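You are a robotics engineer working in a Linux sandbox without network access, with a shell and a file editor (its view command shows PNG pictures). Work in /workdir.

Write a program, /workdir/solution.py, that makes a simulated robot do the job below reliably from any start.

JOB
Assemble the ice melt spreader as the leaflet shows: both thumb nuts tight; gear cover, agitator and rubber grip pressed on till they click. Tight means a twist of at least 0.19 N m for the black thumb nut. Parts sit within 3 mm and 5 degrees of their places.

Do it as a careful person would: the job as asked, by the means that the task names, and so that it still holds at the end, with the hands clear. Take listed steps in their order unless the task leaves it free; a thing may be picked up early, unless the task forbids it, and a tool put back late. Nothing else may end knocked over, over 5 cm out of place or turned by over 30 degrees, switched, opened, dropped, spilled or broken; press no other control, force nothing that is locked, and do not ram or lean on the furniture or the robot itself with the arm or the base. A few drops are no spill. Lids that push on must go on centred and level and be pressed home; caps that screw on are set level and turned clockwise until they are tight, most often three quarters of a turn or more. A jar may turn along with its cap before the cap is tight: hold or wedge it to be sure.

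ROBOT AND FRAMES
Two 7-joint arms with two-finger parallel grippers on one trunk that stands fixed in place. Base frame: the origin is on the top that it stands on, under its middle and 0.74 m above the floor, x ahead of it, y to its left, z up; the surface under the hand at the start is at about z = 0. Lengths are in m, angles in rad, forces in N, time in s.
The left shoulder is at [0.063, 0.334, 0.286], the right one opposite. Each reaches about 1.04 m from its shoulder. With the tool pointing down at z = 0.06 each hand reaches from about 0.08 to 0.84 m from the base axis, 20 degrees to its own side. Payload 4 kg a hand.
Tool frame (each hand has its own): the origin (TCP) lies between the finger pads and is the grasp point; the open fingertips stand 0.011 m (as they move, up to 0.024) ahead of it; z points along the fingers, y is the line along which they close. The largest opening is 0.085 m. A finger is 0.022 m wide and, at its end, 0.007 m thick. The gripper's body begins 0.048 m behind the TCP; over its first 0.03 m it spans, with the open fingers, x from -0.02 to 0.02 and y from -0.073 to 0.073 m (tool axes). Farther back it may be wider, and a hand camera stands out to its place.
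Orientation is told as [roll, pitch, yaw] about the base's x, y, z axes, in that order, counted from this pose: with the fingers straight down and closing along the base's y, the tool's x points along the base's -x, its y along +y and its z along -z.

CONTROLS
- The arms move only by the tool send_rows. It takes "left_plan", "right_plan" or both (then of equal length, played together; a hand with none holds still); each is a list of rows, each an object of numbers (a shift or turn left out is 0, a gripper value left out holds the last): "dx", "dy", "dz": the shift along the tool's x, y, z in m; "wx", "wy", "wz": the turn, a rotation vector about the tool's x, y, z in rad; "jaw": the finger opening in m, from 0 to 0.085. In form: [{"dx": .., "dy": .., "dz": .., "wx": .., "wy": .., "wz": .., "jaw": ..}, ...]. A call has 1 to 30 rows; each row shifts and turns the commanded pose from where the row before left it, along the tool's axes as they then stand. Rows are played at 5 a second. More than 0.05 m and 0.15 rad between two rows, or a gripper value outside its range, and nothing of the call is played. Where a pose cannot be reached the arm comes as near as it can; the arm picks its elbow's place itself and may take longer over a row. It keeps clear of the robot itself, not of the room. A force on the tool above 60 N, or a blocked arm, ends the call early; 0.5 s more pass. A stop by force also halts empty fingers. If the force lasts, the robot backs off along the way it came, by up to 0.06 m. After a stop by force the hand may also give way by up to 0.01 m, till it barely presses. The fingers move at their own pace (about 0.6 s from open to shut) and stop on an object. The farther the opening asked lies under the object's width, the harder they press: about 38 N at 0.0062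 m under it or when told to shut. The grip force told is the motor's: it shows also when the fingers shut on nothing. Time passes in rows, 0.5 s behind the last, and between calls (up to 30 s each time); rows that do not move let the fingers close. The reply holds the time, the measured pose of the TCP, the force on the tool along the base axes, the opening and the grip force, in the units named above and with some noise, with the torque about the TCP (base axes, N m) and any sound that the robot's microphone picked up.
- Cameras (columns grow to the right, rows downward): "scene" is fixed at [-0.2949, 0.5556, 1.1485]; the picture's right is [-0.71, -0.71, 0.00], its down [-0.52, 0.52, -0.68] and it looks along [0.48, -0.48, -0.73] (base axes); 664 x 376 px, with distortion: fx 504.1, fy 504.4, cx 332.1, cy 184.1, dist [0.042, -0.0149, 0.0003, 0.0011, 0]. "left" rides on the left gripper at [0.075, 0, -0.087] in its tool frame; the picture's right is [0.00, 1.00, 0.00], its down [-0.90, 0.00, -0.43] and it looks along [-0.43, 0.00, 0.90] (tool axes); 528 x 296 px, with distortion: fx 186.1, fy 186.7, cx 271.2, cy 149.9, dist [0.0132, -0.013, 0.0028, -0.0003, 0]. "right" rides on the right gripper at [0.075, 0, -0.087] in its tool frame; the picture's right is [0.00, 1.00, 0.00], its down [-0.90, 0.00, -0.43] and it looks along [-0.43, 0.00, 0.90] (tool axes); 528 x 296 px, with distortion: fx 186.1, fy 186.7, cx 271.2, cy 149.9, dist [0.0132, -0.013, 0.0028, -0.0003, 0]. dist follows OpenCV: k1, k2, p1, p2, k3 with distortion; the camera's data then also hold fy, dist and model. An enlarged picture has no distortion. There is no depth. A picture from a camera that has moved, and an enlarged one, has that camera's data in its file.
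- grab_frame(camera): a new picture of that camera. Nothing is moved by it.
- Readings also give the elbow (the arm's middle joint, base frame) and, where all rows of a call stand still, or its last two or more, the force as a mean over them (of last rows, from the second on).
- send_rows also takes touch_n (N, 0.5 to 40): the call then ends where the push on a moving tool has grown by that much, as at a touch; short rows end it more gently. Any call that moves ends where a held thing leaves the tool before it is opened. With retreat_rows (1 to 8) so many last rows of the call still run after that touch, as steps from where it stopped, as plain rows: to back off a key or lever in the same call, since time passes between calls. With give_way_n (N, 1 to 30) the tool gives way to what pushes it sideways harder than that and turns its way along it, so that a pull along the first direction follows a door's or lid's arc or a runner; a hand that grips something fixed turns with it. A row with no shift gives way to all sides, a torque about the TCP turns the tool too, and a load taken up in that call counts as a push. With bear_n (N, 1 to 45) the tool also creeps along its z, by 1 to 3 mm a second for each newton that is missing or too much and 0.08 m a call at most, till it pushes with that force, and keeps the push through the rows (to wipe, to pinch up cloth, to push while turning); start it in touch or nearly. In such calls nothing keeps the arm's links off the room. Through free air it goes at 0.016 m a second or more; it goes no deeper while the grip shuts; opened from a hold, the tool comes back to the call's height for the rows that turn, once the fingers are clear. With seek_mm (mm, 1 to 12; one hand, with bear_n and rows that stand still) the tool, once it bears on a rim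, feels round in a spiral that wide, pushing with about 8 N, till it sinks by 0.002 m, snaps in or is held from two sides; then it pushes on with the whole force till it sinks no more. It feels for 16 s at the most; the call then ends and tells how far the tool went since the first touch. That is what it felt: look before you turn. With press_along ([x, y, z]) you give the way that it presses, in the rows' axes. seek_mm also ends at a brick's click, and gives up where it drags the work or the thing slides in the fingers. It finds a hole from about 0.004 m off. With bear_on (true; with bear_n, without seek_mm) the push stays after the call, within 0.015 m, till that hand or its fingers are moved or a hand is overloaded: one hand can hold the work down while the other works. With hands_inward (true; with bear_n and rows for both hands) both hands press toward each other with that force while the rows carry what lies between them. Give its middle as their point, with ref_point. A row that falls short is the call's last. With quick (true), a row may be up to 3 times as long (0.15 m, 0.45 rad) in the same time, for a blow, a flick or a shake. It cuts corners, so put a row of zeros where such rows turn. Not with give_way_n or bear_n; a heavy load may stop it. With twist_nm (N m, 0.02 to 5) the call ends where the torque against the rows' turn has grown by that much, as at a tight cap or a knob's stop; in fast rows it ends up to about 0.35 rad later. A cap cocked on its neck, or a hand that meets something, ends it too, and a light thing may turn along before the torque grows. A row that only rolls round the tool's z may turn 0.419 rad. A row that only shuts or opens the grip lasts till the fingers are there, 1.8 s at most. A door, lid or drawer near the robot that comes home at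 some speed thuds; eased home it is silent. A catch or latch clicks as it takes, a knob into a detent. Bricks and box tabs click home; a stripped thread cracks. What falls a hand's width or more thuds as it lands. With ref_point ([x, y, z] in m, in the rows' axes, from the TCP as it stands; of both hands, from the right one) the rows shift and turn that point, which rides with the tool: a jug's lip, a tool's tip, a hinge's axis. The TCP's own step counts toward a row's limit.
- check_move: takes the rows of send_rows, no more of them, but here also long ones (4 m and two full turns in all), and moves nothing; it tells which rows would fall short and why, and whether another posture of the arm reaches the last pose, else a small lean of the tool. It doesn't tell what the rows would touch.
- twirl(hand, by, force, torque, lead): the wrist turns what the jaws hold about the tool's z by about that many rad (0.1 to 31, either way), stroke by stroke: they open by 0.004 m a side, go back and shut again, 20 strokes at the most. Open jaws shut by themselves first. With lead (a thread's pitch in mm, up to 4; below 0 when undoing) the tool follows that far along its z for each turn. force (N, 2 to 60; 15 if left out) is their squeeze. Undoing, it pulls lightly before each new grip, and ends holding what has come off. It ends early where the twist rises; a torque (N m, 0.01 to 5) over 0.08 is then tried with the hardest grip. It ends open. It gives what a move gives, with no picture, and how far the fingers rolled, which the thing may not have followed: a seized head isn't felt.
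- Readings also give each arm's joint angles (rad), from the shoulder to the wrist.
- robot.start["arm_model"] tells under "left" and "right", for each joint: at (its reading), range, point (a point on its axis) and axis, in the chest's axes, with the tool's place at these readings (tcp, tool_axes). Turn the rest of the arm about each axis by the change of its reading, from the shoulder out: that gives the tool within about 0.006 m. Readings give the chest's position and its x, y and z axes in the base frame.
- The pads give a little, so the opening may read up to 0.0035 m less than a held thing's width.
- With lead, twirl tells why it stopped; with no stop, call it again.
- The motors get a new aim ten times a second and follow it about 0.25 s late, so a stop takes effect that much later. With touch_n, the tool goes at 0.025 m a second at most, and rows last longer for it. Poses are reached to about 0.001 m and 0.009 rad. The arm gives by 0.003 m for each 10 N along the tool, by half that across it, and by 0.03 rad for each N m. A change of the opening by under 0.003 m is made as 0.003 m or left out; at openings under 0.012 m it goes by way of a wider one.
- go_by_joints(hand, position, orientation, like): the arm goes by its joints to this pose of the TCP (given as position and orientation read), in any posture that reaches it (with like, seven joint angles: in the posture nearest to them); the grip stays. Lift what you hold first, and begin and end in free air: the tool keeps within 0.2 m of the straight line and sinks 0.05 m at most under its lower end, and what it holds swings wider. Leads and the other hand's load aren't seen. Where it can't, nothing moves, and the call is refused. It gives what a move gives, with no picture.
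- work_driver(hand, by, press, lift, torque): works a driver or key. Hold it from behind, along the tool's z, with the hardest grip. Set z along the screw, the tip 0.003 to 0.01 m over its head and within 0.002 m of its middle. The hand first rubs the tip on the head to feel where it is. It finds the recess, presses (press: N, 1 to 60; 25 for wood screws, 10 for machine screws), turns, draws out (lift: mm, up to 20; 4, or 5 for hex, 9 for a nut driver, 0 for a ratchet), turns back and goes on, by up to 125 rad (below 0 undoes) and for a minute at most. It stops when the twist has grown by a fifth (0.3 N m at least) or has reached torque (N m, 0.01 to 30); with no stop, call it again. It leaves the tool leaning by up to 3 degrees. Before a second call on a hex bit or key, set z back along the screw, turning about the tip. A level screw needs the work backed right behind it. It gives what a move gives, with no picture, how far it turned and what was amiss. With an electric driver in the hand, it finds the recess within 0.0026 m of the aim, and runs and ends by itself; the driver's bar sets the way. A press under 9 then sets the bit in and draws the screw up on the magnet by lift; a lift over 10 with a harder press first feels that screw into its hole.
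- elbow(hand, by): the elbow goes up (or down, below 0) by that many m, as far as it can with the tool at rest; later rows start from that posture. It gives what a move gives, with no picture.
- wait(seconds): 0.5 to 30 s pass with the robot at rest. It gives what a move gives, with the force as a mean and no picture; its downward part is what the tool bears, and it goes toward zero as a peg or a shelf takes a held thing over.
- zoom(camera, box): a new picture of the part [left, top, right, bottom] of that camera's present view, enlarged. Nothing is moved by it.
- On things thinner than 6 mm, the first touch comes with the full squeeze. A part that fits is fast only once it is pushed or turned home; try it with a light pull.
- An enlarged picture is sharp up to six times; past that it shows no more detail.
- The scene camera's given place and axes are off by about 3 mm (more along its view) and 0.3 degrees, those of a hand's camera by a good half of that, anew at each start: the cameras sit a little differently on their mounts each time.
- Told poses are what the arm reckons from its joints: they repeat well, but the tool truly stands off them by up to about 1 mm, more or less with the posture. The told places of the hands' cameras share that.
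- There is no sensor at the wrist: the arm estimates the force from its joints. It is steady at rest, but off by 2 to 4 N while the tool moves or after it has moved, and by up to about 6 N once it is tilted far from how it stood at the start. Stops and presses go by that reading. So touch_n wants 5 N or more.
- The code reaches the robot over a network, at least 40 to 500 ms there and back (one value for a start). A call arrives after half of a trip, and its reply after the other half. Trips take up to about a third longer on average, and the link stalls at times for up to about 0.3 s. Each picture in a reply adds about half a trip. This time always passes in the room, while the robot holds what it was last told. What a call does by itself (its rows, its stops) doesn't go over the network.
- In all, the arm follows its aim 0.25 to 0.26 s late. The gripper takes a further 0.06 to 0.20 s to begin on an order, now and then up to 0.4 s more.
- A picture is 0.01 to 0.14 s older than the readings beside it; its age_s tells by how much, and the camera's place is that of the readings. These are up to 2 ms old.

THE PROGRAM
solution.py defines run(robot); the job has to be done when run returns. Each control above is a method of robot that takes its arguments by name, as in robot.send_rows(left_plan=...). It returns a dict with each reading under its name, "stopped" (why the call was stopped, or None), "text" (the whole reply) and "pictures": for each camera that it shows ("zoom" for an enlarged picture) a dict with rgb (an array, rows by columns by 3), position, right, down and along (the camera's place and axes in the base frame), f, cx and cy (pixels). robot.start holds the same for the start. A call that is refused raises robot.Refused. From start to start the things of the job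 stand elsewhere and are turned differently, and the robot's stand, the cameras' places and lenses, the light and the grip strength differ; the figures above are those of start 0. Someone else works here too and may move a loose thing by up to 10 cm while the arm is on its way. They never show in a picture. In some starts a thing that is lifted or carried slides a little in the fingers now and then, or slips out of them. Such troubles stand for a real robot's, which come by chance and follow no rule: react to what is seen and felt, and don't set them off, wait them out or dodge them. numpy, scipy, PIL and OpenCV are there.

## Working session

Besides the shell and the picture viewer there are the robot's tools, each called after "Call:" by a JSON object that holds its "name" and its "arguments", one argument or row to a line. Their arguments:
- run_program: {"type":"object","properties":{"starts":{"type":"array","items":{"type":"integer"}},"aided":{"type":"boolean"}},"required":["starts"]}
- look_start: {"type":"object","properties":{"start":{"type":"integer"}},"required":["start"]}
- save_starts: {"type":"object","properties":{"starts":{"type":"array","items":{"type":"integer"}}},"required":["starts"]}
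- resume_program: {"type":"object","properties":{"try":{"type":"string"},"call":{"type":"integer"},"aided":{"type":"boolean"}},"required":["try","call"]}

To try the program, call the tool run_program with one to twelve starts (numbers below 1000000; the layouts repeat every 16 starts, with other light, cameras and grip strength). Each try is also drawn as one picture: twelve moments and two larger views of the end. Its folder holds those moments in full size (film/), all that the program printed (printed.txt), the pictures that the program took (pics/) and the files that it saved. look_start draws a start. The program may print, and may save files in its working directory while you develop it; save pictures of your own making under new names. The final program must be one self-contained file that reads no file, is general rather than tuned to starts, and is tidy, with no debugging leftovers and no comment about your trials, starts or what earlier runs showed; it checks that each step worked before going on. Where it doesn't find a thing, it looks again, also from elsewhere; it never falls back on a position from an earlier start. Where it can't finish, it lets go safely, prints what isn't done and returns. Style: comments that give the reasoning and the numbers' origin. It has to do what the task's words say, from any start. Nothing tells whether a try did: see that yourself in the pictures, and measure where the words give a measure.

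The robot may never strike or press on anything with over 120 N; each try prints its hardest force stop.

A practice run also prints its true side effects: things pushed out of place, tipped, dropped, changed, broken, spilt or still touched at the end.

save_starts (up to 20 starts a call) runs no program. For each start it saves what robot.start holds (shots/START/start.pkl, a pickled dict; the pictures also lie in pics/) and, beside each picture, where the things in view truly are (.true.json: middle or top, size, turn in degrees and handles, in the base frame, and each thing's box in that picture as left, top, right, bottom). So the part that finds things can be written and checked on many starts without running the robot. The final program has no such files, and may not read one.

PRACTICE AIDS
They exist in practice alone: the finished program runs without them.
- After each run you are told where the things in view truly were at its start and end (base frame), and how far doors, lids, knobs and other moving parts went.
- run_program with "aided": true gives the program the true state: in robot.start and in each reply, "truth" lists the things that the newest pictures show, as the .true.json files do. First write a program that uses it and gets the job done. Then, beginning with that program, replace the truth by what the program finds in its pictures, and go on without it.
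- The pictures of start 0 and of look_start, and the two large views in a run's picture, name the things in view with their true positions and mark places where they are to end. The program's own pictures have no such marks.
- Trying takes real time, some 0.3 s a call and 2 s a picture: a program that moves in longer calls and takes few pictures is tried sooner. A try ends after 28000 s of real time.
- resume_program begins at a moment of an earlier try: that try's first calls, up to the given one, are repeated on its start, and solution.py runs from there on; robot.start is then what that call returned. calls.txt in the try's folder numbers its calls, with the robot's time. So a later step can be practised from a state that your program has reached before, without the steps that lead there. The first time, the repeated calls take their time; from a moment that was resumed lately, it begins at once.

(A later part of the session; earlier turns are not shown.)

```bash
cd /workdir && cat src/g_search.py; cat dev/hooks.py dev/off.py dev/t4.py dev/ed.py
```

```text
# ---------------------------------------------------------------- finding things on the table

# Colours as log(red / green), log(blue / green) and log(green), each less the table's own value, which
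# takes out a camera's cast and gain. Black, grey and white count as one, since shading mixes them up.
COLOURS = {'table': [(0, 0, 0.1), (0, 0, -0.5)], 'wood': [(0.13, -0.09, -0.25)], 'blue': [(-0.42, 0.6, -0.9)],
           'yellow': [(0.17, -0.75, -0.1)], 'orange': [(0.52, -0.26, -0.3)], 'red': [(0.8, 0, -0.9)],
           'plain': [(-0.02, 0.08, -1.2), (-0.05, 0.16, -0.5), (-0.03, 0.14, 0.1)]}


def colour_masks(view, table):
    """For each colour the pixels that have it. table holds points that mostly show the bare top."""
    logs = np.log(view.rgb.astype(np.float32) + 8)
    tint = logs[..., [0, 2, 1]] - logs[..., [1, 1, 1]] * (1, 1, 0)
    x, y = np.round(view.project(table[view.clear(table)])).astype(int).T
    tint -= np.median(tint[y, x], axis=0) if len(x) else 0
    distances = [np.min([np.linalg.norm((tint - sample) * (1, 1, 0.2), axis=2) for sample in samples], axis=0)
                 for samples in COLOURS.values()]
    nearest = np.argmin(distances, axis=0)
    masks = {name: np.uint8(nearest == i) for i, name in enumerate(COLOURS)}
    # Where blue blends into the table's beige, the pixels look grey.
    masks['plain'][cv2.dilate(masks['blue'], np.ones((5, 5))) > 0] = 0
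    # The sieve's ribs are too thin to show a colour, but they are darker than the gaps between them.
    masks['mesh'] = np.uint8(cv2.morphologyEx(logs[..., 1], cv2.MORPH_BLACKHAT, np.ones((9, 9))) > 0.3)
    return masks


def hull(pixels):
    return cv2.convexHull(np.float32(pixels))


def centroid(outline):
    moments = cv2.moments(outline)
    return np.array([moments['m10'], moments['m01']]) / max(moments['m00'], 1e-6)


def patches(mask):
    """The convex outlines of a mask's patches; small gaps are closed, as those between a sieve's ribs."""
    count, labels, stats, _ = cv2.connectedComponentsWithStats(cv2.morphologyEx(mask, cv2.MORPH_CLOSE, np.ones((3, 3))))
    corners = np.array([(0.5, 0), (-0.5, 0), (0, 0.5), (0, -0.5)])[:, None]
    return [hull(np.vstack(np.argwhere(labels == i)[:, ::-1] + corners)) for i in range(1, count) if stats[i, 4] > 12]


def placings(view, patch, thing, mark):
    """Poses in which the thing's mark would cover this patch, with the shares of overlap, the best first."""
    found, area = [], cv2.contourArea(patch)
    for rest in thing.rests():
        for angle in thing.spins(rest):
            T = turn(z=angle) @ rest
            middle = apply(T, mark).mean(0)
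            spot = view.on_level(centroid(patch), middle[2])[0]
            T = shift(*spot - middle) @ T
            outline = hull(view.project(apply(T, mark)))
            if not 0.25 < area / cv2.contourArea(outline) < 4:
                break
            T = shift(*spot - view.on_level(centroid(outline), middle[2])[0]) @ T
            outline = outline + np.float32(centroid(patch) - centroid(outline))
            common = cv2.intersectConvexConvex(outline, patch)[0]
            found.append((common / (area + cv2.contourArea(outline) - common), T))
    found.sort(key=FIRST, reverse=True)
    # A small mark tells nothing of the heading, so all poses that do nearly as well are kept.
    return [entry for entry in found if entry[0] > max(0.4, found[0][0] - (0.12 if mark is thing.outline else 1))]


class Table:
    """The two hands, and the things that they have found."""

    def __init__(self, robot):
        self.robot, self.room = robot, Room()
        self.hands = [Hand(robot, name, self.room) for name in ('left', 'right')]
        self.hands[0].other, self.hands[1].other = self.hands[::-1]
        self.body, self.parts = Loose('spreader body', body_shape(), 'blue', 360), part_list()
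        self.holder, self.rest = Loose('spindle holder', holder_shape(), 'wood', 90), Loose('crank rest', rest_shape(), 'wood', 360)
        self.leaflet, self.trunk = Thing('spreader leaflet', leaflet_shape(), 20 * MM), Thing('trunk', trunk_shape(), 10 * MM)
        self.trunk.pose = np.eye(4)
        self.room.things += [self.body, *self.parts, self.holder, self.rest, self.leaflet, self.trunk]

    def mounted(self):
        return [part for part in self.parts if part.fitted is not None]

    def assembly(self, without=None):
        return Group([(self.body.shape, np.eye(4))] + [(p.shape, p.fitted) for p in self.mounted() if p is not without])

    def set_body(self, T):
        self.body.pose = T
        for part in self.mounted():
            part.pose = T @ part.fitted

    def known(self):
        return [thing for thing in self.room.things if thing.pose is not None and not getattr(thing, 'lost', False)]

    def around(self, thing, point):
        """The other things that may hide what lies at this point."""
        return [(other.shape, other.pose) for other in self.known()
                if other is not thing and norm(other.centre() - point) < other.radius + 0.15]

    def top(self, T=None):
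        """Points on the table's top, which is 1.3 m wide and 0.86 m deep, before the leaflet at T."""
        points = [(x, y, 0) for x in np.arange(-0.68, 0.05, 0.03) for y in np.arange(-0.6, 0.61, 0.03)]
        return apply(self.leaflet.pose if T is None else T, [p for p in points if p[0] < -0.1 or abs(p[1]) > 0.23])

    def find_leaflet(self):
        """The leaflet is the one tall thing on the table and stands at its far edge, before the wall."""
        shape = self.leaflet.shape
        face = np.array([(-95 + 143 * s, y, 3 + 261 * s) for s in np.linspace(0.05, 0.95, 12) for y in range(-195, 196, 26)]) * MM
        guesses = [turn(z=angle * DEG) @ shift(x, y) for angle in range(-72, 73, 4)
                   for x in np.arange(0.3, 0.9, 0.125) for y in np.arange(-0.5, 0.51, 0.125)]
        for attempt in range(3):
            views = [hand.look() for hand in self.hands] + [View(self.robot.grab_frame(camera='scene')['pictures']['scene'])]
            found = []
            for _, T in sweep(views, shape, guesses, grid(0.09, 0.015), 0.015, keep=15):
                spins = [spun(T, angle * DEG, T[:3, 3]) for angle in range(-2, 3)]
                score, T = sweep(views, shape, spins, grid(0.016, 0.004), 0.004)[0]
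                # Planks and table edges also make long lines, but only print has edges in all directions.
                busy = [0.0]
                for view in views:
                    x, y = np.round(view.project(apply(T, face)[view.clear(apply(T, face))])).astype(int).T
                    busy += list(view.slopes(0.015 / view.pixel(T[:3, 3]))[:, y, x].min(0))
                found.append((score * min(1, np.percentile(busy, 30) / 0.035), T))
            score, T = max(found, key=FIRST)
            say(f'leaflet {score:.2f}', against(self.leaflet, T))  # DEV
            if score > 0.36 - 0.03 * attempt:
                self.leaflet.pose, self.room.wall = T, T @ shift(0.12)
                return
            # Up and toward its own shoulder a hand meets nothing, and it sees more of the table.
            for hand in self.hands:
                hand.move(shift(*0.06 * (unit((hand.arm.shoulder - hand.tool[:3, 3]) * (1, 1, 0)) + UP)) @ hand.aim)
        raise Trouble('the leaflet is not to be seen')

    def missing(self):
        """The things that are to be looked for, the largest first: they may hold or mimic smaller ones."""
        return sorted([thing for thing in self.room.things if getattr(thing, 'lost', False)], key=lambda thing: -thing.radius)

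    def confirm(self, hand, thing, guesses):
        """Tries the guesses on an enlarged picture, and takes the thing as found if one of them fits."""
        shape = self.assembly() if thing is self.body else thing.shape
        others = self.around(thing, thing.centre(guesses[0]))
        if hand.camera(hand.tool, hand.width).clear(apply(guesses[0], thing.outline), others).mean() < 0.5:
            return
        views = [hand.look(np.vstack([apply(T, thing.outline) for T in guesses]), 10 * MM)]
        found = sweep(views, shape, guesses, grid(12 * MM, 2 * MM), 2 * MM, others, 5)
        share, T = best_fit(views, shape, [T for _, T in found], thing.freedom, thing.fit_frame, others, 4 * MM)
        # The fit may have caught on edges next to the right ones, so its surroundings are tried too.
        if 0.4 < share < 0.85:
            spins = np.arange(-6, 7) * 1.5 * MM / thing.radius
            share, T = locate(views, shape, T, thing.freedom, thing.fit_frame, 9 * MM, spins, others)
        note('find ' + thing.name, share, T, T, views, shape, others)  # DEV
        (say if share > 0.55 else log)(f'  {thing.name.split()[-1]} {share:.2f}', against(thing, T))  # DEV
        if share > 0.65:
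            thing.pose, thing.lost = T, False
            if thing is self.body:
                self.set_body(T)

    def scan(self, hand):
        """Looks for the missing things where the hand's camera shows patches of their colours."""
        if not hand.calibrated and not hand.held:
            hand.calibrate()
        view = hand.look()
        note('scan', 0, np.eye(4), np.eye(4), [view], Shape(), [])  # DEV
        seen = {colour: patches(mask) for colour, mask in colour_masks(view, self.top()).items() if colour != 'table'}
        spindle, top = self.parts[0], hull(self.top()[:, :2])
        for thing in self.missing():
            taken = [hull(view.project(apply(other.pose, other.outline))) for other in self.known()
                     if (other is not self.rest or thing.colour != 'red') and view.clear(other.centre()[None])[0]]
            free = [patch for patch in seen[thing.colour]
                    if all(cv2.pointPolygonTest(outline, centroid(patch), False) < 0 for outline in taken)]
            options = []
            for found in filter(None, (placings(view, patch, thing, thing.mark) for patch in free)):
                spot = apply(found[0][1], thing.mark).mean(0)
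                if cv2.pointPolygonTest(top, spot[:2], True) > -0.1 and norm(spot - view.eye) < 0.7 \
                        and view.clear(spot[None], [(self.leaflet.shape, self.leaflet.pose)])[0]:
                    options.append((found[0][0], [T for _, T in found]))
            for _, guesses in sorted(options, key=FIRST, reverse=True)[:3]:
                if thing.lost:
                    self.confirm(hand, thing, guesses)
        # The spindle's steel mirrors the table, so it is looked for in its holder.
        if spindle.lost and not self.holder.lost and view.clear(self.holder.centre()[None])[0]:
            self.confirm(hand, spindle, [self.holder.pose @ upright(0, 0, angle * DEG, 5 * MM) for angle in range(0, 30, 5)])

    def covered(self, hand, T, points):
        """Which points the hand's camera would see well, with the tool at T."""
        camera = hand.camera(T, hand.width, hand.load())
        near = np.linalg.norm((points - camera.eye)[:, :2], axis=1) < 0.8 * camera.eye[2]
        return near & camera.inside(camera.project(points), 25) & camera.clear(points)

    def search(self, wanted, near):
        """Looks from place to place till the wanted things are found, first around the point near."""
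        points = self.top()
        interest = 1 / (1 + (np.linalg.norm(points - near, axis=1) / (0.15 if len(wanted) < 3 else 0.6)) ** 2)
        for hand in self.hands:
            seen = self.covered(hand, hand.tool, points)
            if interest[seen].sum() > 0.05 * interest.sum() and hand.tool[2, 3] > 0.2 and any(thing.lost for thing in wanted):
                self.scan(hand)
                interest[seen] *= 0.25
        places = []
        for hand, spot, yaw in itertools.product(self.hands, grid(0.6, 0.12) + (0.39, 0, 0.3), np.arange(4) * np.pi / 2):
            T = shift(*spot) @ turn(z=yaw) @ DOWN
            q = hand.arm.solve(T, 0.3) if any(thing.lost for thing in wanted) else None
            if q is not None and hand.clearance(q, hand.width, load=hand.held and (hand.held, hand.hold)) > 0.04:
                places.append((hand, T, q, self.covered(hand, T, points)))
        for _ in range(10):
            if not places or not any(thing.lost for thing in wanted):
                break
            # A hand that holds a part is left at rest if the other one can do as well.
            worth = [interest[seen].sum() / (4 + norm(q - hand.q) + strain(hand, q) + 6 * bool(hand.held)) for hand, _, q, seen in places]
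            hand, T, _, seen = places.pop(int(np.argmax(worth)))
            try:
                hand.travel(T)
            except Trouble:
                continue
            log('lookout', hand.name, f1(T[:3, 3], n=0), f'{heading(T @ DOWN) / DEG:.0f}')  # DEV
            self.scan(hand)
            interest[seen] *= 0.25


import pickle, os, time, traceback
LOG = open('log.txt', 'w')
STATE = dict(calls=0, pics=0, truth={}, notes=0)
def say(*a):
    print(*a); print(*a, file=LOG, flush=True)
def log(*a):
    print(*a, file=LOG, flush=True)
def f1(v, k=1/MM, n=1):
    return ' '.join(('%.' + str(n) + 'f') % (x * k) for x in np.ravel(v))
def trace(hand, control, arguments, reply):
    STATE['calls'] += 1; snapshot()
    if (control in ('zoom', 'grab_frame') or control == 'wait' and arguments['seconds'] == 0.5) and len(reply.get('heard', '')) == 0: return
    if control in ('zoom', 'grab_frame'): return print(f"  [{STATE['calls']}] picture heard {reply['heard']}", file=LOG, flush=True)
    opts = {k: (np.round(v, 2).tolist() if isinstance(v, list) else v) for k, v in arguments.items() if not k.endswith('_plan') and k not in ('position', 'orientation', 'like', 'hand')}
    extra = {k: v for k, v in reply.items() if not k.startswith(('left_', 'right_', 'chest', 'left joints', 'right joints', 'stopped')) and k not in ('t', 'text', 'pictures', 'truth', 'stopped')}
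    print(f"  [{STATE['calls']}] t{reply['t']:.0f} {hand.name[0]} {control} {opts or ''} p {f1(hand.tool[:3,3])} F {f1(hand.force,1,0)} Tz {reply[hand.name+'_torque'][2]:.2f} w {hand.width/MM:.1f} {str(reply['stopped'] or '').split('; the commanded')[0].replace('the force on the tool changed by as much as was asked', 'TOUCH')} {extra or ''}", file=LOG, flush=True)
def keep(view, picture):
    STATE['pics'] += 1
    view.number = STATE['pics']
def note(label, share, T, before, views, shape, others, point=(0, 0, 0), axes=np.eye(4)):
    STATE['notes'] += 1
    d = (apply(T, point) - apply(before, point)) @ axes[:3, :3]; r = rotvec(T @ inv(before)) @ axes[:3, :3]
    print(f"n{STATE['notes']} {label} s{share:.2f} d {f1(d)} r {f1(r, 1/DEG)}", file=LOG, flush=True)
    vs = [dict(rgb=cv2.imencode('.png', v.rgb)[1], pose=v.pose, f=v.f, centre=v.centre, screens=[(pack(s), t) for s, t in v.screens]) for v in views]
    pickle.dump(dict(label=label, T=T, before=before, views=vs, shape=pack(shape), others=[(pack(s), t) for s, t in others], axes=axes), open(f"n{STATE['notes']}.pkl", 'wb'))
def pack(s):
    if isinstance(s, Group): return [(pack(m), T) for m, T, _ in s.members]
    return {k: v for k, v in s.__dict__.items() if 'tags' not in k}
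def truth_pose(t):
    x, y, z = t['centre']; yaw = t['yaw'] * DEG; n = t['name']
    if n == 'spreader body': return upright(x, y, yaw) @ shift(.026)
    if n == 'gear cover': return upright(x, y, yaw) @ shift(-.0075)
    if n == 'gear spindle': return upright(x, y, yaw, .005)
    if n == 'rubber grip': return upright(x, y, yaw, .0145) @ turn(y=90 * DEG) @ shift(0, 0, -.045)
    if n == 'gear crank': return upright(x, y, yaw, z) @ turn(y=(90 - t['tilt']) * DEG) @ shift(-.0115, 0, -.046)
    if n == 'spreader leaflet': return upright(x, y, yaw + 90 * DEG)
    return upright(x, y, yaw)
def seed(bench, truth):
    truth = list(truth)
    for thing in bench.room.things:
        for t in truth:
            if t['name'] == thing.name and thing.pose is None:
                thing.pose = truth_pose(t); thing.lost = False; truth.remove(t); break
    L = bench.leaflet.pose
    if L is not None:
        bench.room.wall = L @ shift(.12)
def load_truth(robot):
    """the layouts repeat, so the saved starts tell where things are"""
    import json, glob
    n = int(STATE.get('layout', -1))
    if 'truth' in robot.start: STATE['truth0'] = list(robot.start['truth'])
    else: return
    body = [t for t in STATE['truth0'] if t['name'] == 'spreader leaflet'][0]
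    for f in glob.glob('/workdir/shots/*/pics/*.true.json'):
        ts = json.load(open(f))['things']
        if any(t['name'] == body['name'] and t['centre'] == body['centre'] for t in ts): STATE['truth0'] += ts
def against(thing, T):
    """error against the start truth, if there is any"""
    ts = [t for t in STATE.get('truth0', []) if t['name'] == thing.name]
    if not ts: return f1(thing.centre(T), n=0) + ' yaw %.0f' % (heading(T) / DEG)
    G = min(map(truth_pose, ts), key=lambda G: norm(thing.centre(G) - thing.centre(T)))
    r = rotvec(T @ inv(G)); p = getattr(thing, 'period', 2 * np.pi)
    a = wrap(r[2], p) if p else (np.arccos(np.clip(T[:3, 2] @ G[:3, 2], -1, 1)))
    return 'err ' + f1(thing.centre(T) - thing.centre(G), n=0) + ' yaw %.0f' % (a / DEG)
def stuck(h, wanted):
    load = h.held and (h.held, h.hold)
    say('STUCK start %.1f goal %.1f' % tuple(h.clearance(q, h.width, load=load) / MM for q in (h.q, wanted[0])), 'spots', len(h.other.retreats([q for q in wanted if q is not None])), f1(h.q, 1, 2), '|', f1(wanted[0], 1, 2), '|', f1(h.other.q, 1, 2))
def snapshot():
    b = STATE.get('bench')
    if b is None: return
    if 'states' not in STATE:
        STATE['states'] = open('states.pkl', 'wb'); pickle.dump({k: v for k, v in b.robot.start.items()}, STATE['states'])
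    s = dict(call=STATE['calls'], wall=b.room.wall, things=[(t.pose, getattr(t, 'fitted', None), t.margin) for t in b.room.things],
             hands=[(h.mount, h.held and b.parts.index(h.held), h.hold) for h in b.hands])
    pickle.dump(s, STATE['states']); STATE['states'].flush()
class Shim:
    def __init__(self, robot, start): self._r, self.start = robot, start
    def __getattr__(self, k): return getattr(self._r, k)
def restore(robot, run, call):
    f = open(f'/workdir/runs/{run}/states.pkl', 'rb'); start = pickle.load(f); last = None
    while True:
        try: s = pickle.load(f)
        except EOFError: break
        last = s
        if s['call'] > call: break
    b = Bench(Shim(robot, start)); b.room.wall = last['wall']
    for t, (T, fitted, margin) in zip(b.room.things, last['things']):
        t.pose, t.margin, t.lost = T, margin, T is None
        if isinstance(t, Part): t.fitted = fitted
    r = robot.wait(seconds=0.5)
    for h, (mount, held, hold) in zip(b.hands, last['hands']):
        h.note(r); h.calibrated = True; h.mount, h.held, h.hold, h.aim, h.jaw = mount, None if held is None else b.parts[held], hold, h.tool, h.width
    STATE['calls'] = call + 1; STATE['bench'] = b
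    return b
def aim_camera(hand, point, azimuth, elevation, distance, roll=0.0):
    """tool pose whose camera looks at point"""
    d = -np.array([np.cos(azimuth) * np.cos(elevation), np.sin(azimuth) * np.cos(elevation), np.sin(elevation)])
    out = []
    for up in (1, -1):
        x = unit(np.cross(d, UP)) * up; y = np.cross(d, x)
        C = pose(np.c_[x, y, d], np.array(point) - d * distance) @ turn(x=roll)
        out.append(C @ inv(hand.mount))
    return out
def side_views(b, hand, point, azimuths, elevation, distance, border, shape, T, label='side'):
    views = []
    for a in azimuths:
        for G in [G for r in (0, 0.3, -0.3) for G in aim_camera(hand, point, a * DEG, elevation * DEG, distance, r)]:
            q = hand.arm.solve(G, 0.15)
            if q is None or hand.clearance(q, hand.width) < 0.015: continue
            try: hand.travel(G)
            except Trouble as e: continue
            views.append(hand.look(point, border)); break
    note(label, 0, T, T, views, shape, ())
    say(label, len(views), 'views')
def brief(r):
    return {k: v for k, v in r.items() if not k.startswith(('left_', 'right_', 'chest')) and k not in ('text', 'pictures', 'truth')}
# offline: planning on the saved starts
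import pickle,glob,sys,os,json,time
os.chdir('/tmp')
for _f in sorted(glob.glob('/workdir/src/[a-y]_*.py'))+['/workdir/dev/hooks.py']: exec(compile(open(_f).read(),_f,'exec'))
class Fake:
    Refused=KeyError
    def __init__(s,n): s.start=pickle.load(open(f'/workdir/shots/{n}/start.pkl','rb'))
def truths(n):
    out=[]
    for c in ('scene','left','right'):
        for t in json.load(open(f'/workdir/shots/{n}/pics/000_{c}.true.json'))['things']:
            if not any(u['name']==t['name'] and u['centre']==t['centre'] for u in out): out.append(t)
    extra={4:[dict(name='agitator',centre=[0.045,-0.157,0.009],yaw=-93.0)]}.get(n,[])
    m=96+n+16*(n<4)
    for c in ('scene','left','right') if n<16 else []:
        for t in json.load(open(f'/workdir/shots/{m}/pics/000_{c}.true.json'))['things']+extra:
            if not any(u['name']==t['name'] and norm(np.array(u['centre'])-t['centre'])<0.01 for u in out): out.append(t)
    return out
def bench_at(n):
    b=Bench(Fake(n)); seed(b,truths(n)); return b
class Sim(Fake):
    """kinematic stand-in: moves succeed, pictures are not taken"""
    def attach(s,b):
        s.b=b; s.state={h.name:dict(q=h.q.copy(),T=h.tool.copy(),w=.085) for h in b.hands}; s.t=0; s.n=0; s.worst=(1,'')
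    def reply(s,stopped=None):
        r=dict(t=s.t,stopped=stopped); s.n+=1
        for n,st in s.state.items():
            r.update({n+'_position':st['T'][:3,3],n+'_orientation':Rotation.from_matrix((st['T']@DOWN)[:3,:3]).as_euler('xyz'),n+'_joint angles':st['q'],n+'_width':st['w'],n+'_ft_force':[0,0,0],n+'_torque':[0,0,0]})
        return r
    def wait(s,seconds): return s.reply()
    def twirl(s,**k): return dict(s.reply(),text='',**{'fingers rolled':3})
    def go_by_joints(s,hand,position,orientation,like):
        st=s.state[hand]; st['q']=np.array(like); st['T']=pose(Rotation.from_euler('xyz',orientation).as_matrix(),position)@DOWN
        return s.reply()
    def send_rows(s,**k):
        h=[h for h in s.b.hands if h.name+'_plan' in k][0]; st=s.state[h.name]
        for row in k[h.name+'_plan']:
            T=st['T']@shift(*[row.get(a,0) for a in ('dx','dy','dz')])@turn(*[row.get(a,0) for a in ('wx','wy','wz')])
            q=h.arm.solve(T,0.0)
            if q is None or np.abs(q-st['q']).max()>1.2: print('SHORT',h.name,f1(st['q'],1,2),[f.name for f in traceback.extract_stack()[-5:-2]],end=' '); return s.reply()
            st['q'],st['T']=q,T
            if 'jaw' in row: st['w']=row['jaw']+(0.009 if row['jaw']<st['w']-0.015 and T[2,3]<0.11 and h.jaw<0.062 and s.b.__dict__.get('closing') else 0)
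        return s.reply()
def sim_at(n):
    r=Sim(n); b=Bench(r); seed(b,truths(n)); r.attach(b); return b
exec(open('/workdir/dev/off.py').read())
Bench.fit_part=lambda *a,**k:None; Bench.fit_body=lambda *a,**k:None; Bench.fit_spindle=lambda *a:None; Bench.fit_hold=lambda *a:None
def _measure(s,hand,part,seat): part.fitted=seat; part.pose=s.body.pose@seat; return np.zeros(3),np.zeros(3)
Bench.measure=_measure
def _screw(s,hand,nut):
    q=hand.q.copy(); worst=1
    for a in np.arange(-3,3.01,0.3): q[6]=a; worst=min(worst,hand.clearance(q,0.04,[nut]))
    if worst<0: print('TWIRL-HITS %.0f'%(worst/MM),end=' ')
    hand.jaws(0.04)
Bench.screw_down=_screw
Hand.look=lambda *a,**k:None
refine=lambda views,shape,T,*a,**k:T
support=lambda *a,**k:(1.0,100)
note=lambda *a,**k:None
trace=lambda *a:None
def say(*a):
    if a[0].startswith('STUCK'): print(*a,end=' ')
    if a[0].startswith('=='):
        w=a[0].split(':'); (float(w[1].split('cost')[1].split()[0])>2.5 or 'detour' in a[0]) and print(w[0].split()[-1],w[1].replace(', tilt ','').replace(' cost ','/').replace('left','l').replace('right','r').replace(' detour by','D').strip(),end=' | ')
for n in map(int,sys.argv[1:]):
    b=sim_at(n); t0=time.time(); print(n,end=': ')
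    for p in b.parts:
        try:
            if p.pose is None: raise Trouble('?')
            b.install(p)
        except Trouble as e:
            print('!!',p.name,e,end=' | '); p.fitted=p.seat; p.pose=b.body.pose@p.seat
            for h in b.hands: h.held=None
    print('%.0fs %d calls'%(time.time()-t0,b.robot.n),flush=True)
def sub(f,a,b,n=1):
    f=f if '/' in f else [g for g in __import__('glob').glob('/workdir/src/'+f+'_*.py')][0]
    s=open(f).read(); assert s.count(a)>=1,(f,a); open(f,'w').write(s.replace(a,b) if n==0 else s.replace(a,b,n))
def between_marks(f,a,b,new):
    f=f if '/' in f else [g for g in __import__('glob').glob('/workdir/src/'+f+'_*.py')][0]
    s=open(f).read(); i=s.index(a); j=s.index(b,i) if b else len(s); open(f,'w').write(s[:i]+new+s[j:])
```

```bash
cd /workdir && cat src/h_steps.py
```

```text
# ---------------------------------------------------------------- taking a part and putting it in

HOVER = 0.09        # the hand's height over a grasp when it takes its first close look
DITHER = [np.array([np.cos(2.4 * i), np.sin(2.4 * i), 0]) * 0.4 * MM * np.sqrt(max(i - 1, 0)) for i in range(14)]
PITCH = 1.25 * MM   # the studs are M8
TIGHT = 0.28        # N m: the 0.19 asked for, and twice the noise in the mean of five readings


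class Bench(Table):
    """The assembling of the spreader."""

    def __init__(self, robot):
        super().__init__(robot)
        self.passages = {}

    # -- measuring the assembly

    def fit_body(self, views, radius=5 * MM, without=None):
        """Finds the assembly anew in close views. The table's height is free, as each posture errs."""
        others = [(part.shape, part.pose) for part in (*(hand.held for hand in self.hands), without) if part]
        freedom = np.array([3 * MM, 3 * MM, 0.5 * MM, 0.002, 0.002, 0.03])
        level = upright(*self.body.pose[:2, 3], heading(self.body.pose))
        shape = self.assembly(without)
        share, T = locate(views, shape, level, freedom, lambda T: T @ shift(z=0.06), radius,
                          np.array([0, -1, 1]) * radius / 0.1, others)
        note('body', share, T, level, views, shape, others)  # DEV
        if support(views[-2:], shape, T, others)[0] < SURE:
            raise Trouble('the spreader body is not where it was')
        self.set_body(T)

    def look_at_body(self, hand, point):
        """A picture of the whole assembly, and a closer one of the place around point."""
        outline = apply(self.body.pose, self.assembly().outline())
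        return [hand.look(outline, 5 * MM), hand.look(point, 30 * MM)]

    def fit_spindle(self, views):
        """The spindle stands loose in its bushing, so its lean is measured for itself."""
        spindle = self.parts[0]
        others = [(self.assembly(spindle), self.body.pose)]
        others += [(hand.held.shape, hand.held.pose) for hand in self.hands if hand.held]
        pivot = self.body.pose @ shift(z=30 * MM)
        fits = []
        for x, y in grid(0.05, 0.025)[:, :2] if len(self.mounted()) < 3 else [(0, 0)]:
            guess = nudge(self.body.pose @ spindle.seat, (0, 0, 0, x, y, 0), pivot)
            T = refine(views, spindle.shape, guess, (0.2 * MM, 0.2 * MM, 0.3 * MM, 0.02, 0.02, 0), pivot, others)
            fits.append((support(views, spindle.shape, T, others)[0], T))
        share, T = max(fits, key=lambda fit: fit[0])
        note('spindle', share, T, self.body.pose @ spindle.seat, views, spindle.shape, others, (0, 0, 0.117))  # DEV
        if share > SURE:
            spindle.pose, spindle.fitted = T, inv(self.body.pose) @ T

    # -- planning

    def over_seat(self, part, seat):
        """How far above its seat a part hangs clear of all that stands under it."""
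        own, below = apply(seat, part.outline), self.assembly().outline()
        near = cdist(below[:, :2], own[:, :2]).min(1) < 20 * MM
        return max(below[near, 2].max() - own[:, 2].min(), part.guides[0]) + 12 * MM

    def passage(self, hand, T, height, jaw, part):
        """A cost for going down to the tool pose T from this height above it; infinite without room."""
        key = (hand.name, part.name, round(height, 3), (np.round(T, 4) + 0.0).tobytes())
        if key not in self.passages:
            q = hand.arm.solve(T, 0.2)
            room = -1 if q is None else hand.line_clearance([raised(T, height), T], jaw, [part])
            self.passages[key] = np.inf if room < 0 else strain(hand, q) + max(0.0, 1 - room / 0.008)
        return self.passages[key]

    def take_cost(self, hand, part, T, grasp):
        return self.passage(hand, T @ grasp.pose, HOVER, grasp.opening, part)

    def best_seat(self, hand, part, grasp):
        """Of the part's equal seats, the one that the hand reaches best with this grasp, and its cost."""
        height = self.over_seat(part, part.seat) + 5 * MM
        return min(((self.passage(hand, self.body.pose @ seat @ grasp.pose, height, grasp.width + 6 * MM, part), seat)
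                    for seat in part.seats()), key=FIRST)

    def plan(self, part, T, limit=np.inf):
        """The cost, the hand and the grasp with which the part goes best from the pose T to its seat."""
        best = (limit, None, None)
        for grasp, hand in itertools.product(sorted(part.grasps(), key=lambda grasp: grasp.cost), self.hands):
            if grasp.cost < best[0] and grasp.fits:
                cost = grasp.cost + 0.5 * self.take_cost(hand, part, T, grasp)
                if cost < best[0]:
                    best = min(best, (cost + self.best_seat(hand, part, grasp)[0], hand, grasp), key=FIRST)
        return best

    def free_spots(self, part):
        """Empty places on the table between the things on it, first those that both hands reach well."""
        known = [thing for thing in self.room.things if thing.pose is not None]
        table = cv2.convexHull(np.float32([thing.centre()[:2] for thing in known]))
        spots = []
        for x, y, _ in grid(0.36, 0.04) + (0.4, 0, 0):
            others = [thing for thing in known if thing is not part]
            room = min(thing.shape.distance(apply(inv(thing.pose), [(x, y, 0.01), (x, y, 0.1)])).min() for thing in others)
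            if room > part.radius + 0.012 and cv2.pointPolygonTest(table, (x, y), False) > 0:
                spots.append((np.hypot(x - 0.4, y) - 3 * min(room - part.radius, 0.05), np.array([x, y, 0])))
        return [spot for _, spot in sorted(spots, key=FIRST)]

    def detour(self, part, limit):
        """A hand, a grasp and a place to put the part down, from where it goes in at a cost below limit."""
        takes = [(grasp.cost + self.take_cost(hand, part, part.pose, grasp), hand, grasp)
                 for grasp in part.grasps() for hand in self.hands]
        takes = sorted([take for take in takes if take[0] < np.inf], key=FIRST)[:6]
        lying = part.lying(part.pose)
        for spot in self.free_spots(part)[:25] if takes else []:
            options = []
            for angle in np.arange(12) * 30 * DEG:
                T = shift(*spot) @ turn(z=angle) @ shift(*-part.centre(lying) * (1, 1, 0)) @ lying
                cost, hand, grasp = min(((c + self.take_cost(h, part, T, g), h, g) for c, h, g in takes), key=FIRST)
                if cost < np.inf:
                    options.append((cost, hand, grasp, T))
            for _, hand, grasp, T in sorted(options, key=FIRST)[:12 if part.period or not part.stands else 1]:
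                if self.plan(part, T, limit)[1]:
                    return hand, grasp, T
        return None

    # -- taking

    def fit_part(self, part, views, radius):
        spins = np.array([0, -1, 1]) * radius / 0.08 if part.period or isinstance(part, Grip) else (0.0,)
        others = self.around(part, part.centre())
        share, T = locate(views, part.shape, part.pose, part.freedom, part.fit_frame, radius, spins, others)
        note(part.name, share, T, part.pose, views, part.shape, others)  # DEV
        if support(views[-1:], part.shape, T, others)[0] < SURE:
            raise Trouble(f'the {part.name} is not where it was')
        part.pose = T

    def take(self, hand, part, grasp):
        hand.travel(raised(part.pose @ grasp.pose, HOVER), [part.pose @ grasp.pose])
        views = []
        for height, radius in ((HOVER, 14 * MM), (0.035, 4 * MM), (0.0, 2 * MM)):
            if height == HOVER:
                hand.jaws(grasp.opening)
            elif height > 0:
                hand.reach(raised(part.pose @ grasp.pose, height))
            else:
                hand.reach(part.pose @ grasp.pose, step=4 * MM, within=0.8 * MM)
            views = views[-1:] + [hand.look(apply(part.pose, part.outline), radius + 4 * MM)]
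            self.fit_part(part, views, radius)
        hand.jaws(max(grasp.width - 9 * MM, 0))
        say(f'width {hand.width / MM:.1f} of {grasp.width / MM:.1f}')  # DEV
        # The fingers bring what they grip to their middle, and it still stands as high as before.
        hold = inv(hand.tool) @ part.pose
        part.pose = hand.tool @ shift(y=-(hold @ grasp.pose)[1, 3]) @ hold
        hand.held, hand.hold = part, inv(hand.tool) @ part.pose
        views = [hand.look(apply(part.pose, part.outline), 5 * MM)]
        T = refine(views, hand.held_shape(), part.pose, (1 * MM, 1 * MM, 0.1 * MM, 0.01, 0.01, 0.05), part.fit_frame(part.pose),
                   self.around(part, part.centre()))
        note('gripped', support(views, hand.held_shape(), T, self.around(part, part.centre()))[0], T, part.pose, views, hand.held_shape(), self.around(part, part.centre()), axes=hand.tool)  # DEV
        hand.hold = hand.first_hold = inv(hand.tool) @ T
        hand.move(raised(hand.aim, 0.02), step=5 * MM)
        hand.move(raised(hand.aim, HOVER - 0.02))

    def fit_hold(self, hand, views=()):
        """Measures how the part sits in the fingers. One camera cannot tell a shift along its line of
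        sight, so the fit keeps to the hold known so far unless the part has plainly slid or swung down."""
        part = hand.held
        hand.settle()
        if hand.width < hand.jaw + 1.2 * MM:
            raise Trouble(f'the {part.name} has slipped out')
        known, shape = hand.tool @ hand.first_hold, hand.held_shape()
        views = [hand.look(apply(known, part.outline), 10 * MM), *views]
        others = [(self.assembly(), self.body.pose)]
        pads = hand.tool @ shift(z=fingertip(hand.width) - 5 * MM)
        frame = shift(*pads[:3, 3])
        freedom = (0.3 * MM, 0.3 * MM, 1.5 * MM, 0.02, 0.02, 0.04)
        down = unit(pads[2, 1] * pads[:3, 1] - UP)
        swings = [nudge(known, (0, 0, 0, 0, angle, 0), pads) for angle in np.arange(-7, 8) * 3 * DEG]
        slid = sweep(views[:1], shape, swings, np.arange(-8, 22)[:, None] * MM * down, 1.5 * MM, others)
        fits = [refine(views, shape, T, freedom, frame, others) for _, T in [(0, known)] + slid]
        shares = [support(views, shape, T, others)[0] for T in fits]
        best = int(np.argmax(np.array(shares) + 0.05 * (np.arange(len(fits)) == 0)))
        note('hold' + ' SLID' * (best > 0), shares[best], fits[best], known, views, shape, others, axes=hand.tool)  # DEV
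        if shares[best] < SURE:
            raise Trouble(f'the {part.name} is askew in the fingers')
        part.pose, hand.hold = fits[best], inv(hand.tool) @ fits[best]
        if best > 0:
            hand.first_hold = hand.hold

    # -- putting in

    def target(self, part, seat):
        """The point on the assembly that the part meets first."""
        return apply(self.body.pose, seat[:3, 3] + part.guides[0] * UP + 24 * MM * UP * (part.name == 'gear cover'))

    def viewpoint(self, hand, part, seat):
        """A pose near the one over the seat from which the camera sees past the part in the hand."""
        over = raised(self.body.pose @ seat @ inv(hand.hold), self.over_seat(part, seat))
        spot = self.target(part, seat)
        ring = spot + grid(12 * MM, 4 * MM)
        toward = unit((spot - hand.camera(over, hand.width).eye) * (1, 1, 0))
        across = np.cross(UP, toward)
        options = []
        for ahead, side, up in itertools.product((0, 0.02, 0.04, 0.06, 0.08), (0, -0.03, 0.03), (0.005, 0.03, 0.06)):
            T = shift(*(ahead * toward + side * across + up * UP)) @ over
            seen = hand.camera(T, hand.width, hand.load()).clear(ring).mean()
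            options.append((0.3 * (1 - seen) + ahead + 1.5 * abs(side) + up, T))
        for _, T in sorted(options, key=lambda option: option[0]):
            q = hand.arm.solve(T, 0.15)
            if q is not None and hand.clearance(q, hand.width, load=(part, hand.hold)) > 4 * MM:
                return T
        raise Trouble(f'there is no room to look at the place of the {part.name}')

    def bring(self, hand, part, seat):
        """Carries the part to a little above its first guide, measuring both on the way."""
        hand.travel(self.viewpoint(hand, part, seat), [self.body.pose @ seat @ inv(hand.hold)])
        self.fit_hold(hand)
        views = self.look_at_body(hand, self.target(part, seat))
        self.fit_body(views, 12 * MM)
        if part.on_spindle:
            self.fit_spindle(views)
        hand.reach(raised(self.body.pose @ seat @ inv(hand.hold), self.over_seat(part, seat)))
        if self.over_seat(part, seat) > part.guides[0] + 0.03:
            hand.reach(raised(self.body.pose @ seat @ inv(hand.hold), part.guides[0] + 0.02))
        views += self.look_at_body(hand, self.target(part, seat))
        self.fit_body(views, 2 * MM)
        if part.on_spindle:
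            self.fit_spindle(views)

    def sight(self, hand):
        """Measures the assembly and the part in the same pictures, so that the camera's errors drop out."""
        part = hand.held
        hand.settle()
        views = [hand.look(apply(self.body.pose, self.assembly().outline()), 5 * MM),
                 hand.look(apply(part.pose, part.outline), 20 * MM)]
        self.fit_body(views, 2 * MM)
        self.fit_hold(hand, views)

    def height(self, hand, seat):
        """How far the part in the hand is above its seat."""
        return hand.held.pose[2, 3] - (self.body.pose @ seat)[2, 3]

    def lower(self, hand, depth, force=6, step=1.5 * MM):
        """Goes down by depth or till the part touches. Tells whether it touched."""
        return bool(hand.move(raised(hand.aim, -depth), step=step, touch_n=force)['stopped'])

    def goal(self, part, seat, guide):
        """The part's pose where it meets this guide; the first may be the top of the leaning spindle."""
        T = raised(self.body.pose @ seat, guide)
        if part.on_spindle and guide == part.guides[0]:
            T[:2, 3] = apply(self.parts[0].pose, (0, 0, 117 * MM))[:2]
        return T

    def show(self, hand, part, seat, guide, label):  # DEV
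        G = self.goal(part, seat, guide); B = self.body.pose[:3, :3]  # DEV
        say(f'{label} h {self.height(hand, seat) / MM:.1f} off {f1(((part.pose - G)[:3, 3] @ B)[:2])} rot {f1(rotvec(part.pose @ inv(G)) @ B, 1 / DEG)}')  # DEV

    def pass_guide(self, hand, part, seat, guide):
        """Brings the part past a guide. Where it lands on it, it is lifted and tried a little aside."""
        for attempt, aside in enumerate(DITHER):
            goal = shift(*aside) @ self.goal(part, seat, guide)
            hand.reach(raised(goal, 2.5 * MM) @ inv(hand.hold), step=3 * MM, point=hand.hold[:3, 3], within=0.4 * MM)
            touched = self.lower(hand, 2.5 * MM + min(4.5 * MM, guide), step=0.8 * MM)
            self.show(hand, part, seat, guide, f'  {guide / MM:.0f} ' + ('touch' if touched else 'free'))  # DEV
            # A nut does not slip over its stud: its thread starts at the very top.
            if isinstance(part, Nut) or self.height(hand, seat) < guide - 2.5 * MM:
                return
            if attempt % 3 == 0:
                self.sight(hand)
                self.show(hand, part, seat, guide, '  seen')  # DEV
        raise Trouble(f'the {part.name} does not go on')

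    def put_in(self, hand, part, seat):
        """Threads the part over its guides, brings it down onto its seat, and lets go."""
        self.bring(hand, part, seat)
        hand.clicked = False
        for guide in part.guides:
            if self.height(hand, seat) > guide + 0.03:
                self.lower(hand, self.height(hand, seat) - guide - 8 * MM, step=3 * MM)
                self.sight(hand)
                self.show(hand, part, seat, guide, '  seen')  # DEV
            self.pass_guide(hand, part, seat, guide)
        if self.height(hand, seat) > 0.025:
            hand.move(raised(self.body.pose @ seat, 15 * MM) @ inv(hand.hold), step=3 * MM, touch_n=6)
        if not isinstance(part, Nut):
            self.lower(hand, self.height(hand, seat) + 5 * MM)
            self.show(hand, part, seat, 0, 'seat')  # DEV
        for force in (20, 34) if part.clicks else ():
            if not hand.clicked:
                self.lower(hand, self.height(hand, seat) + 0.014, force)
                hand.move(hand.tool, still=1)
                self.show(hand, part, seat, 0, f"pressed {force} {hand.clicked}")  # DEV
        hand.held, part.fitted = None, inv(self.body.pose) @ part.pose
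        if isinstance(part, Nut):
            self.screw_down(hand, part)
        else:
            hand.jaws(hand.width + 7 * MM)
        self.back_off(hand)

    def back_off(self, hand):
        hand.move(raised(hand.aim, 0.01), step=5 * MM)
        hand.move(raised(hand.aim, 0.05))

    def measure(self, hand, part, seat):
        """Finds a part that has been let go at or somewhat above its seat. Gives its offset from that."""
        views = self.look_at_body(hand, part.centre())
        self.fit_body(views, without=part)
        others, goal = [(self.assembly(part), self.body.pose)], self.body.pose @ seat
        spins = [spun(goal, angle, goal[:3, 3]) for angle in np.arange(-3, 4) * 4 * DEG * part.stands]
        guesses = sweep(views, part.shape, spins, np.arange(0, part.guides[0] + 3 * MM, MM)[:, None] * UP, 1.5 * MM, others, 2)
        fits = [refine(views, part.shape, T, (0.7 * MM, 0.7 * MM, 2 * MM, 0.03, 0.03, 0.1), part.fit_frame(T), others)
                for _, T in [(0, goal)] + guesses]
        share, T = max(((support(views, part.shape, T, others)[0] + 0.03 * (T is fits[0]), T) for T in fits), key=FIRST)
        note('check', share, T, goal, views, part.shape, others, axes=self.body.pose)  # DEV
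        if share < SURE:
            raise Trouble(f'the {part.name} is not at its place')
        part.pose, part.fitted = T, inv(self.body.pose) @ T
        return (T - goal)[:3, 3], rotvec(T @ inv(goal))

    # -- the thumb nuts

    def screw_down(self, hand, nut):
        """Runs the nut down its stud, some six turns, and tightens it."""
        for _ in range(8):
            # With this light squeeze the fingers slip on a seated nut before they could turn the body along.
            reply = hand.call('twirl', hand=hand.name, by=14, force=12, torque=0.08, lead=PITCH / MM)
            hand.aim = hand.tool
            hand.jaws(nut.width + 14 * MM)
            # The fingers are centred on the nut anew, with the wrist in the middle of its range.
            hand.move(hand.aim @ turn(z=-hand.q[6] * hand.arm.signs[6]))
            height = self.measure(hand, nut, nut.seat)[0][2]
            say(f"twirled {reply['fingers rolled']:.1f} {str(reply['stopped'])[:40]} h {height / MM:.1f}")  # DEV
            if height > nut.guides[0] + 2 * MM:
                raise Trouble(f'the {nut.name} has not caught its thread')
            axis = raised(self.body.pose @ nut.seat, max(height, 0))[:3, 3]
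            hand.reach(upright(*axis[:2], heading(hand.aim @ DOWN), axis[2]) @ pinch(0, nut.width, nut.tips + 1), within=0.6 * MM)
            if height < (2 * MM if reply['stopped'] else 0.5 * MM) and self.tighten(hand, nut):
                return
        raise Trouble(f'the {nut.name} does not get tight')

    def tighten(self, hand, nut):
        """Turns the nut on with the hardest grip, and tells whether the twist has reached TIGHT.

        The twist is read at rest between small steps, as it is too noisy while the arm moves. Left to
        itself the body turns along at about 0.25 N m, so the hand also bears down on it by 3 mm (10 N)."""

        def step(sink):
            hand.move(raised(hand.aim, -sink) @ turn(z=0.03), still=4)
            return hand.twist

        idle, twists = np.mean([step(0) for _ in range(8)]), []
        hand.jaws(0)
        if hand.width < nut.width - 5 * MM:
            raise Trouble(f'the {nut.name} is not between the fingers')
        hand.move(raised(hand.aim, -3 * MM), step=1.5 * MM)
        # The pads bite only on the rising flanks of the nut's 12 lobes; 52 steps pass three of those.
        while len(twists) < 52 and np.sum(twists[-5:]) < 5 * TIGHT:
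            twists.append(step(0.05 * MM) - idle)
        say(f'idle {idle:.2f} twists', f1(twists, 1, 2), f'Fz {hand.force[2]:.0f}')  # DEV
        hand.move(raised(hand.aim, 3 * MM), step=1.5 * MM)
        hand.jaws(nut.width + 14 * MM)
        return np.sum(twists[-5:]) >= 5 * TIGHT

    def set_down(self, hand, T):
        """Puts the part in the hand down on the table at the pose T."""
        part = hand.held
        hand.travel(raised(T @ inv(hand.hold), HOVER), [T @ inv(hand.hold)])
        self.fit_hold(hand)
        hand.reach(raised(T @ inv(hand.hold), 8 * MM))
        self.lower(hand, 14 * MM)
        part.pose, hand.held = part.lying(part.pose), None
        hand.jaws(hand.width + 16 * MM)
        hand.move(raised(hand.aim, HOVER))

    def install(self, part):
        self.passages.clear()
        cost, hand, grasp = self.plan(part, part.pose)
        # Setting a part down and taking it anew is worth it where the hand would lean 30 degrees.
        detour = cost > 3.5 and (self.detour(part, 2.5) or self.detour(part, min(cost - 1, 9)))
        if detour:
            hand, grasp, T = detour
            say(f'== {part.name}: detour by {hand.name}, tilt {np.degrees(lean(part.pose @ grasp.pose @ DOWN)):.0f} cost {cost:.1f} to {f1(T[:2, 3], n=0)}')  # DEV
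            self.take(hand, part, grasp)
            self.set_down(hand, T)
            self.passages.clear()
            cost, hand, grasp = self.plan(part, part.pose)
        if hand is None:
            raise Trouble(f'no hand can bring the {part.name} to its place')
        say(f'== {part.name}: {hand.name}, tilt {np.degrees(lean(part.pose @ grasp.pose @ DOWN)):.0f} cost {cost:.1f}')  # DEV
        seat = self.best_seat(hand, part, grasp)[1]
        self.take(hand, part, grasp)
        self.put_in(hand, part, seat)
        offset, turned = self.measure(hand, part, seat)
        say(f'checked {f1(offset)} rot {f1(turned, 1 / DEG)}')  # DEV
        part.fitted = seat
        if part is self.parts[0]:
            part.set_shape(spindle_shape(teeth=False))
        hand.jaws(WIDE)
```

```bash
cd /workdir && ls shots | tr '\n' ' ' && ls shots/15/pics && python3 - <<'E'
import cv2,numpy as np
ims=[cv2.imread(f'shots/{n}/pics/000_scene.png') for n in (7,10,12,14,15,3)]
ims=[cv2.resize(i,(664,376)) for i in ims]
for i,n in zip(ims,(7,10,12,14,15,3)): cv2.putText(i,str(n),(5,20),0,0.7,(0,0,255),2)
cv2.imwrite('/tmp/a.png',np.vstack([np.hstack(ims[0:2]),np.hstack(ims[2:4]),np.hstack(ims[4:6])]))
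E
```

```text
0 1 10 100 101 102 103 104 105 106 107 108 109 11 110 111 112 113 114 115 12 13 14 15 2 3 4 5 6 7 8 9 000_left.json
000_left.png
000_left.true.json
000_right.json
000_right.png
000_right.true.json
000_scene.json
000_scene.png
000_scene.true.json
```

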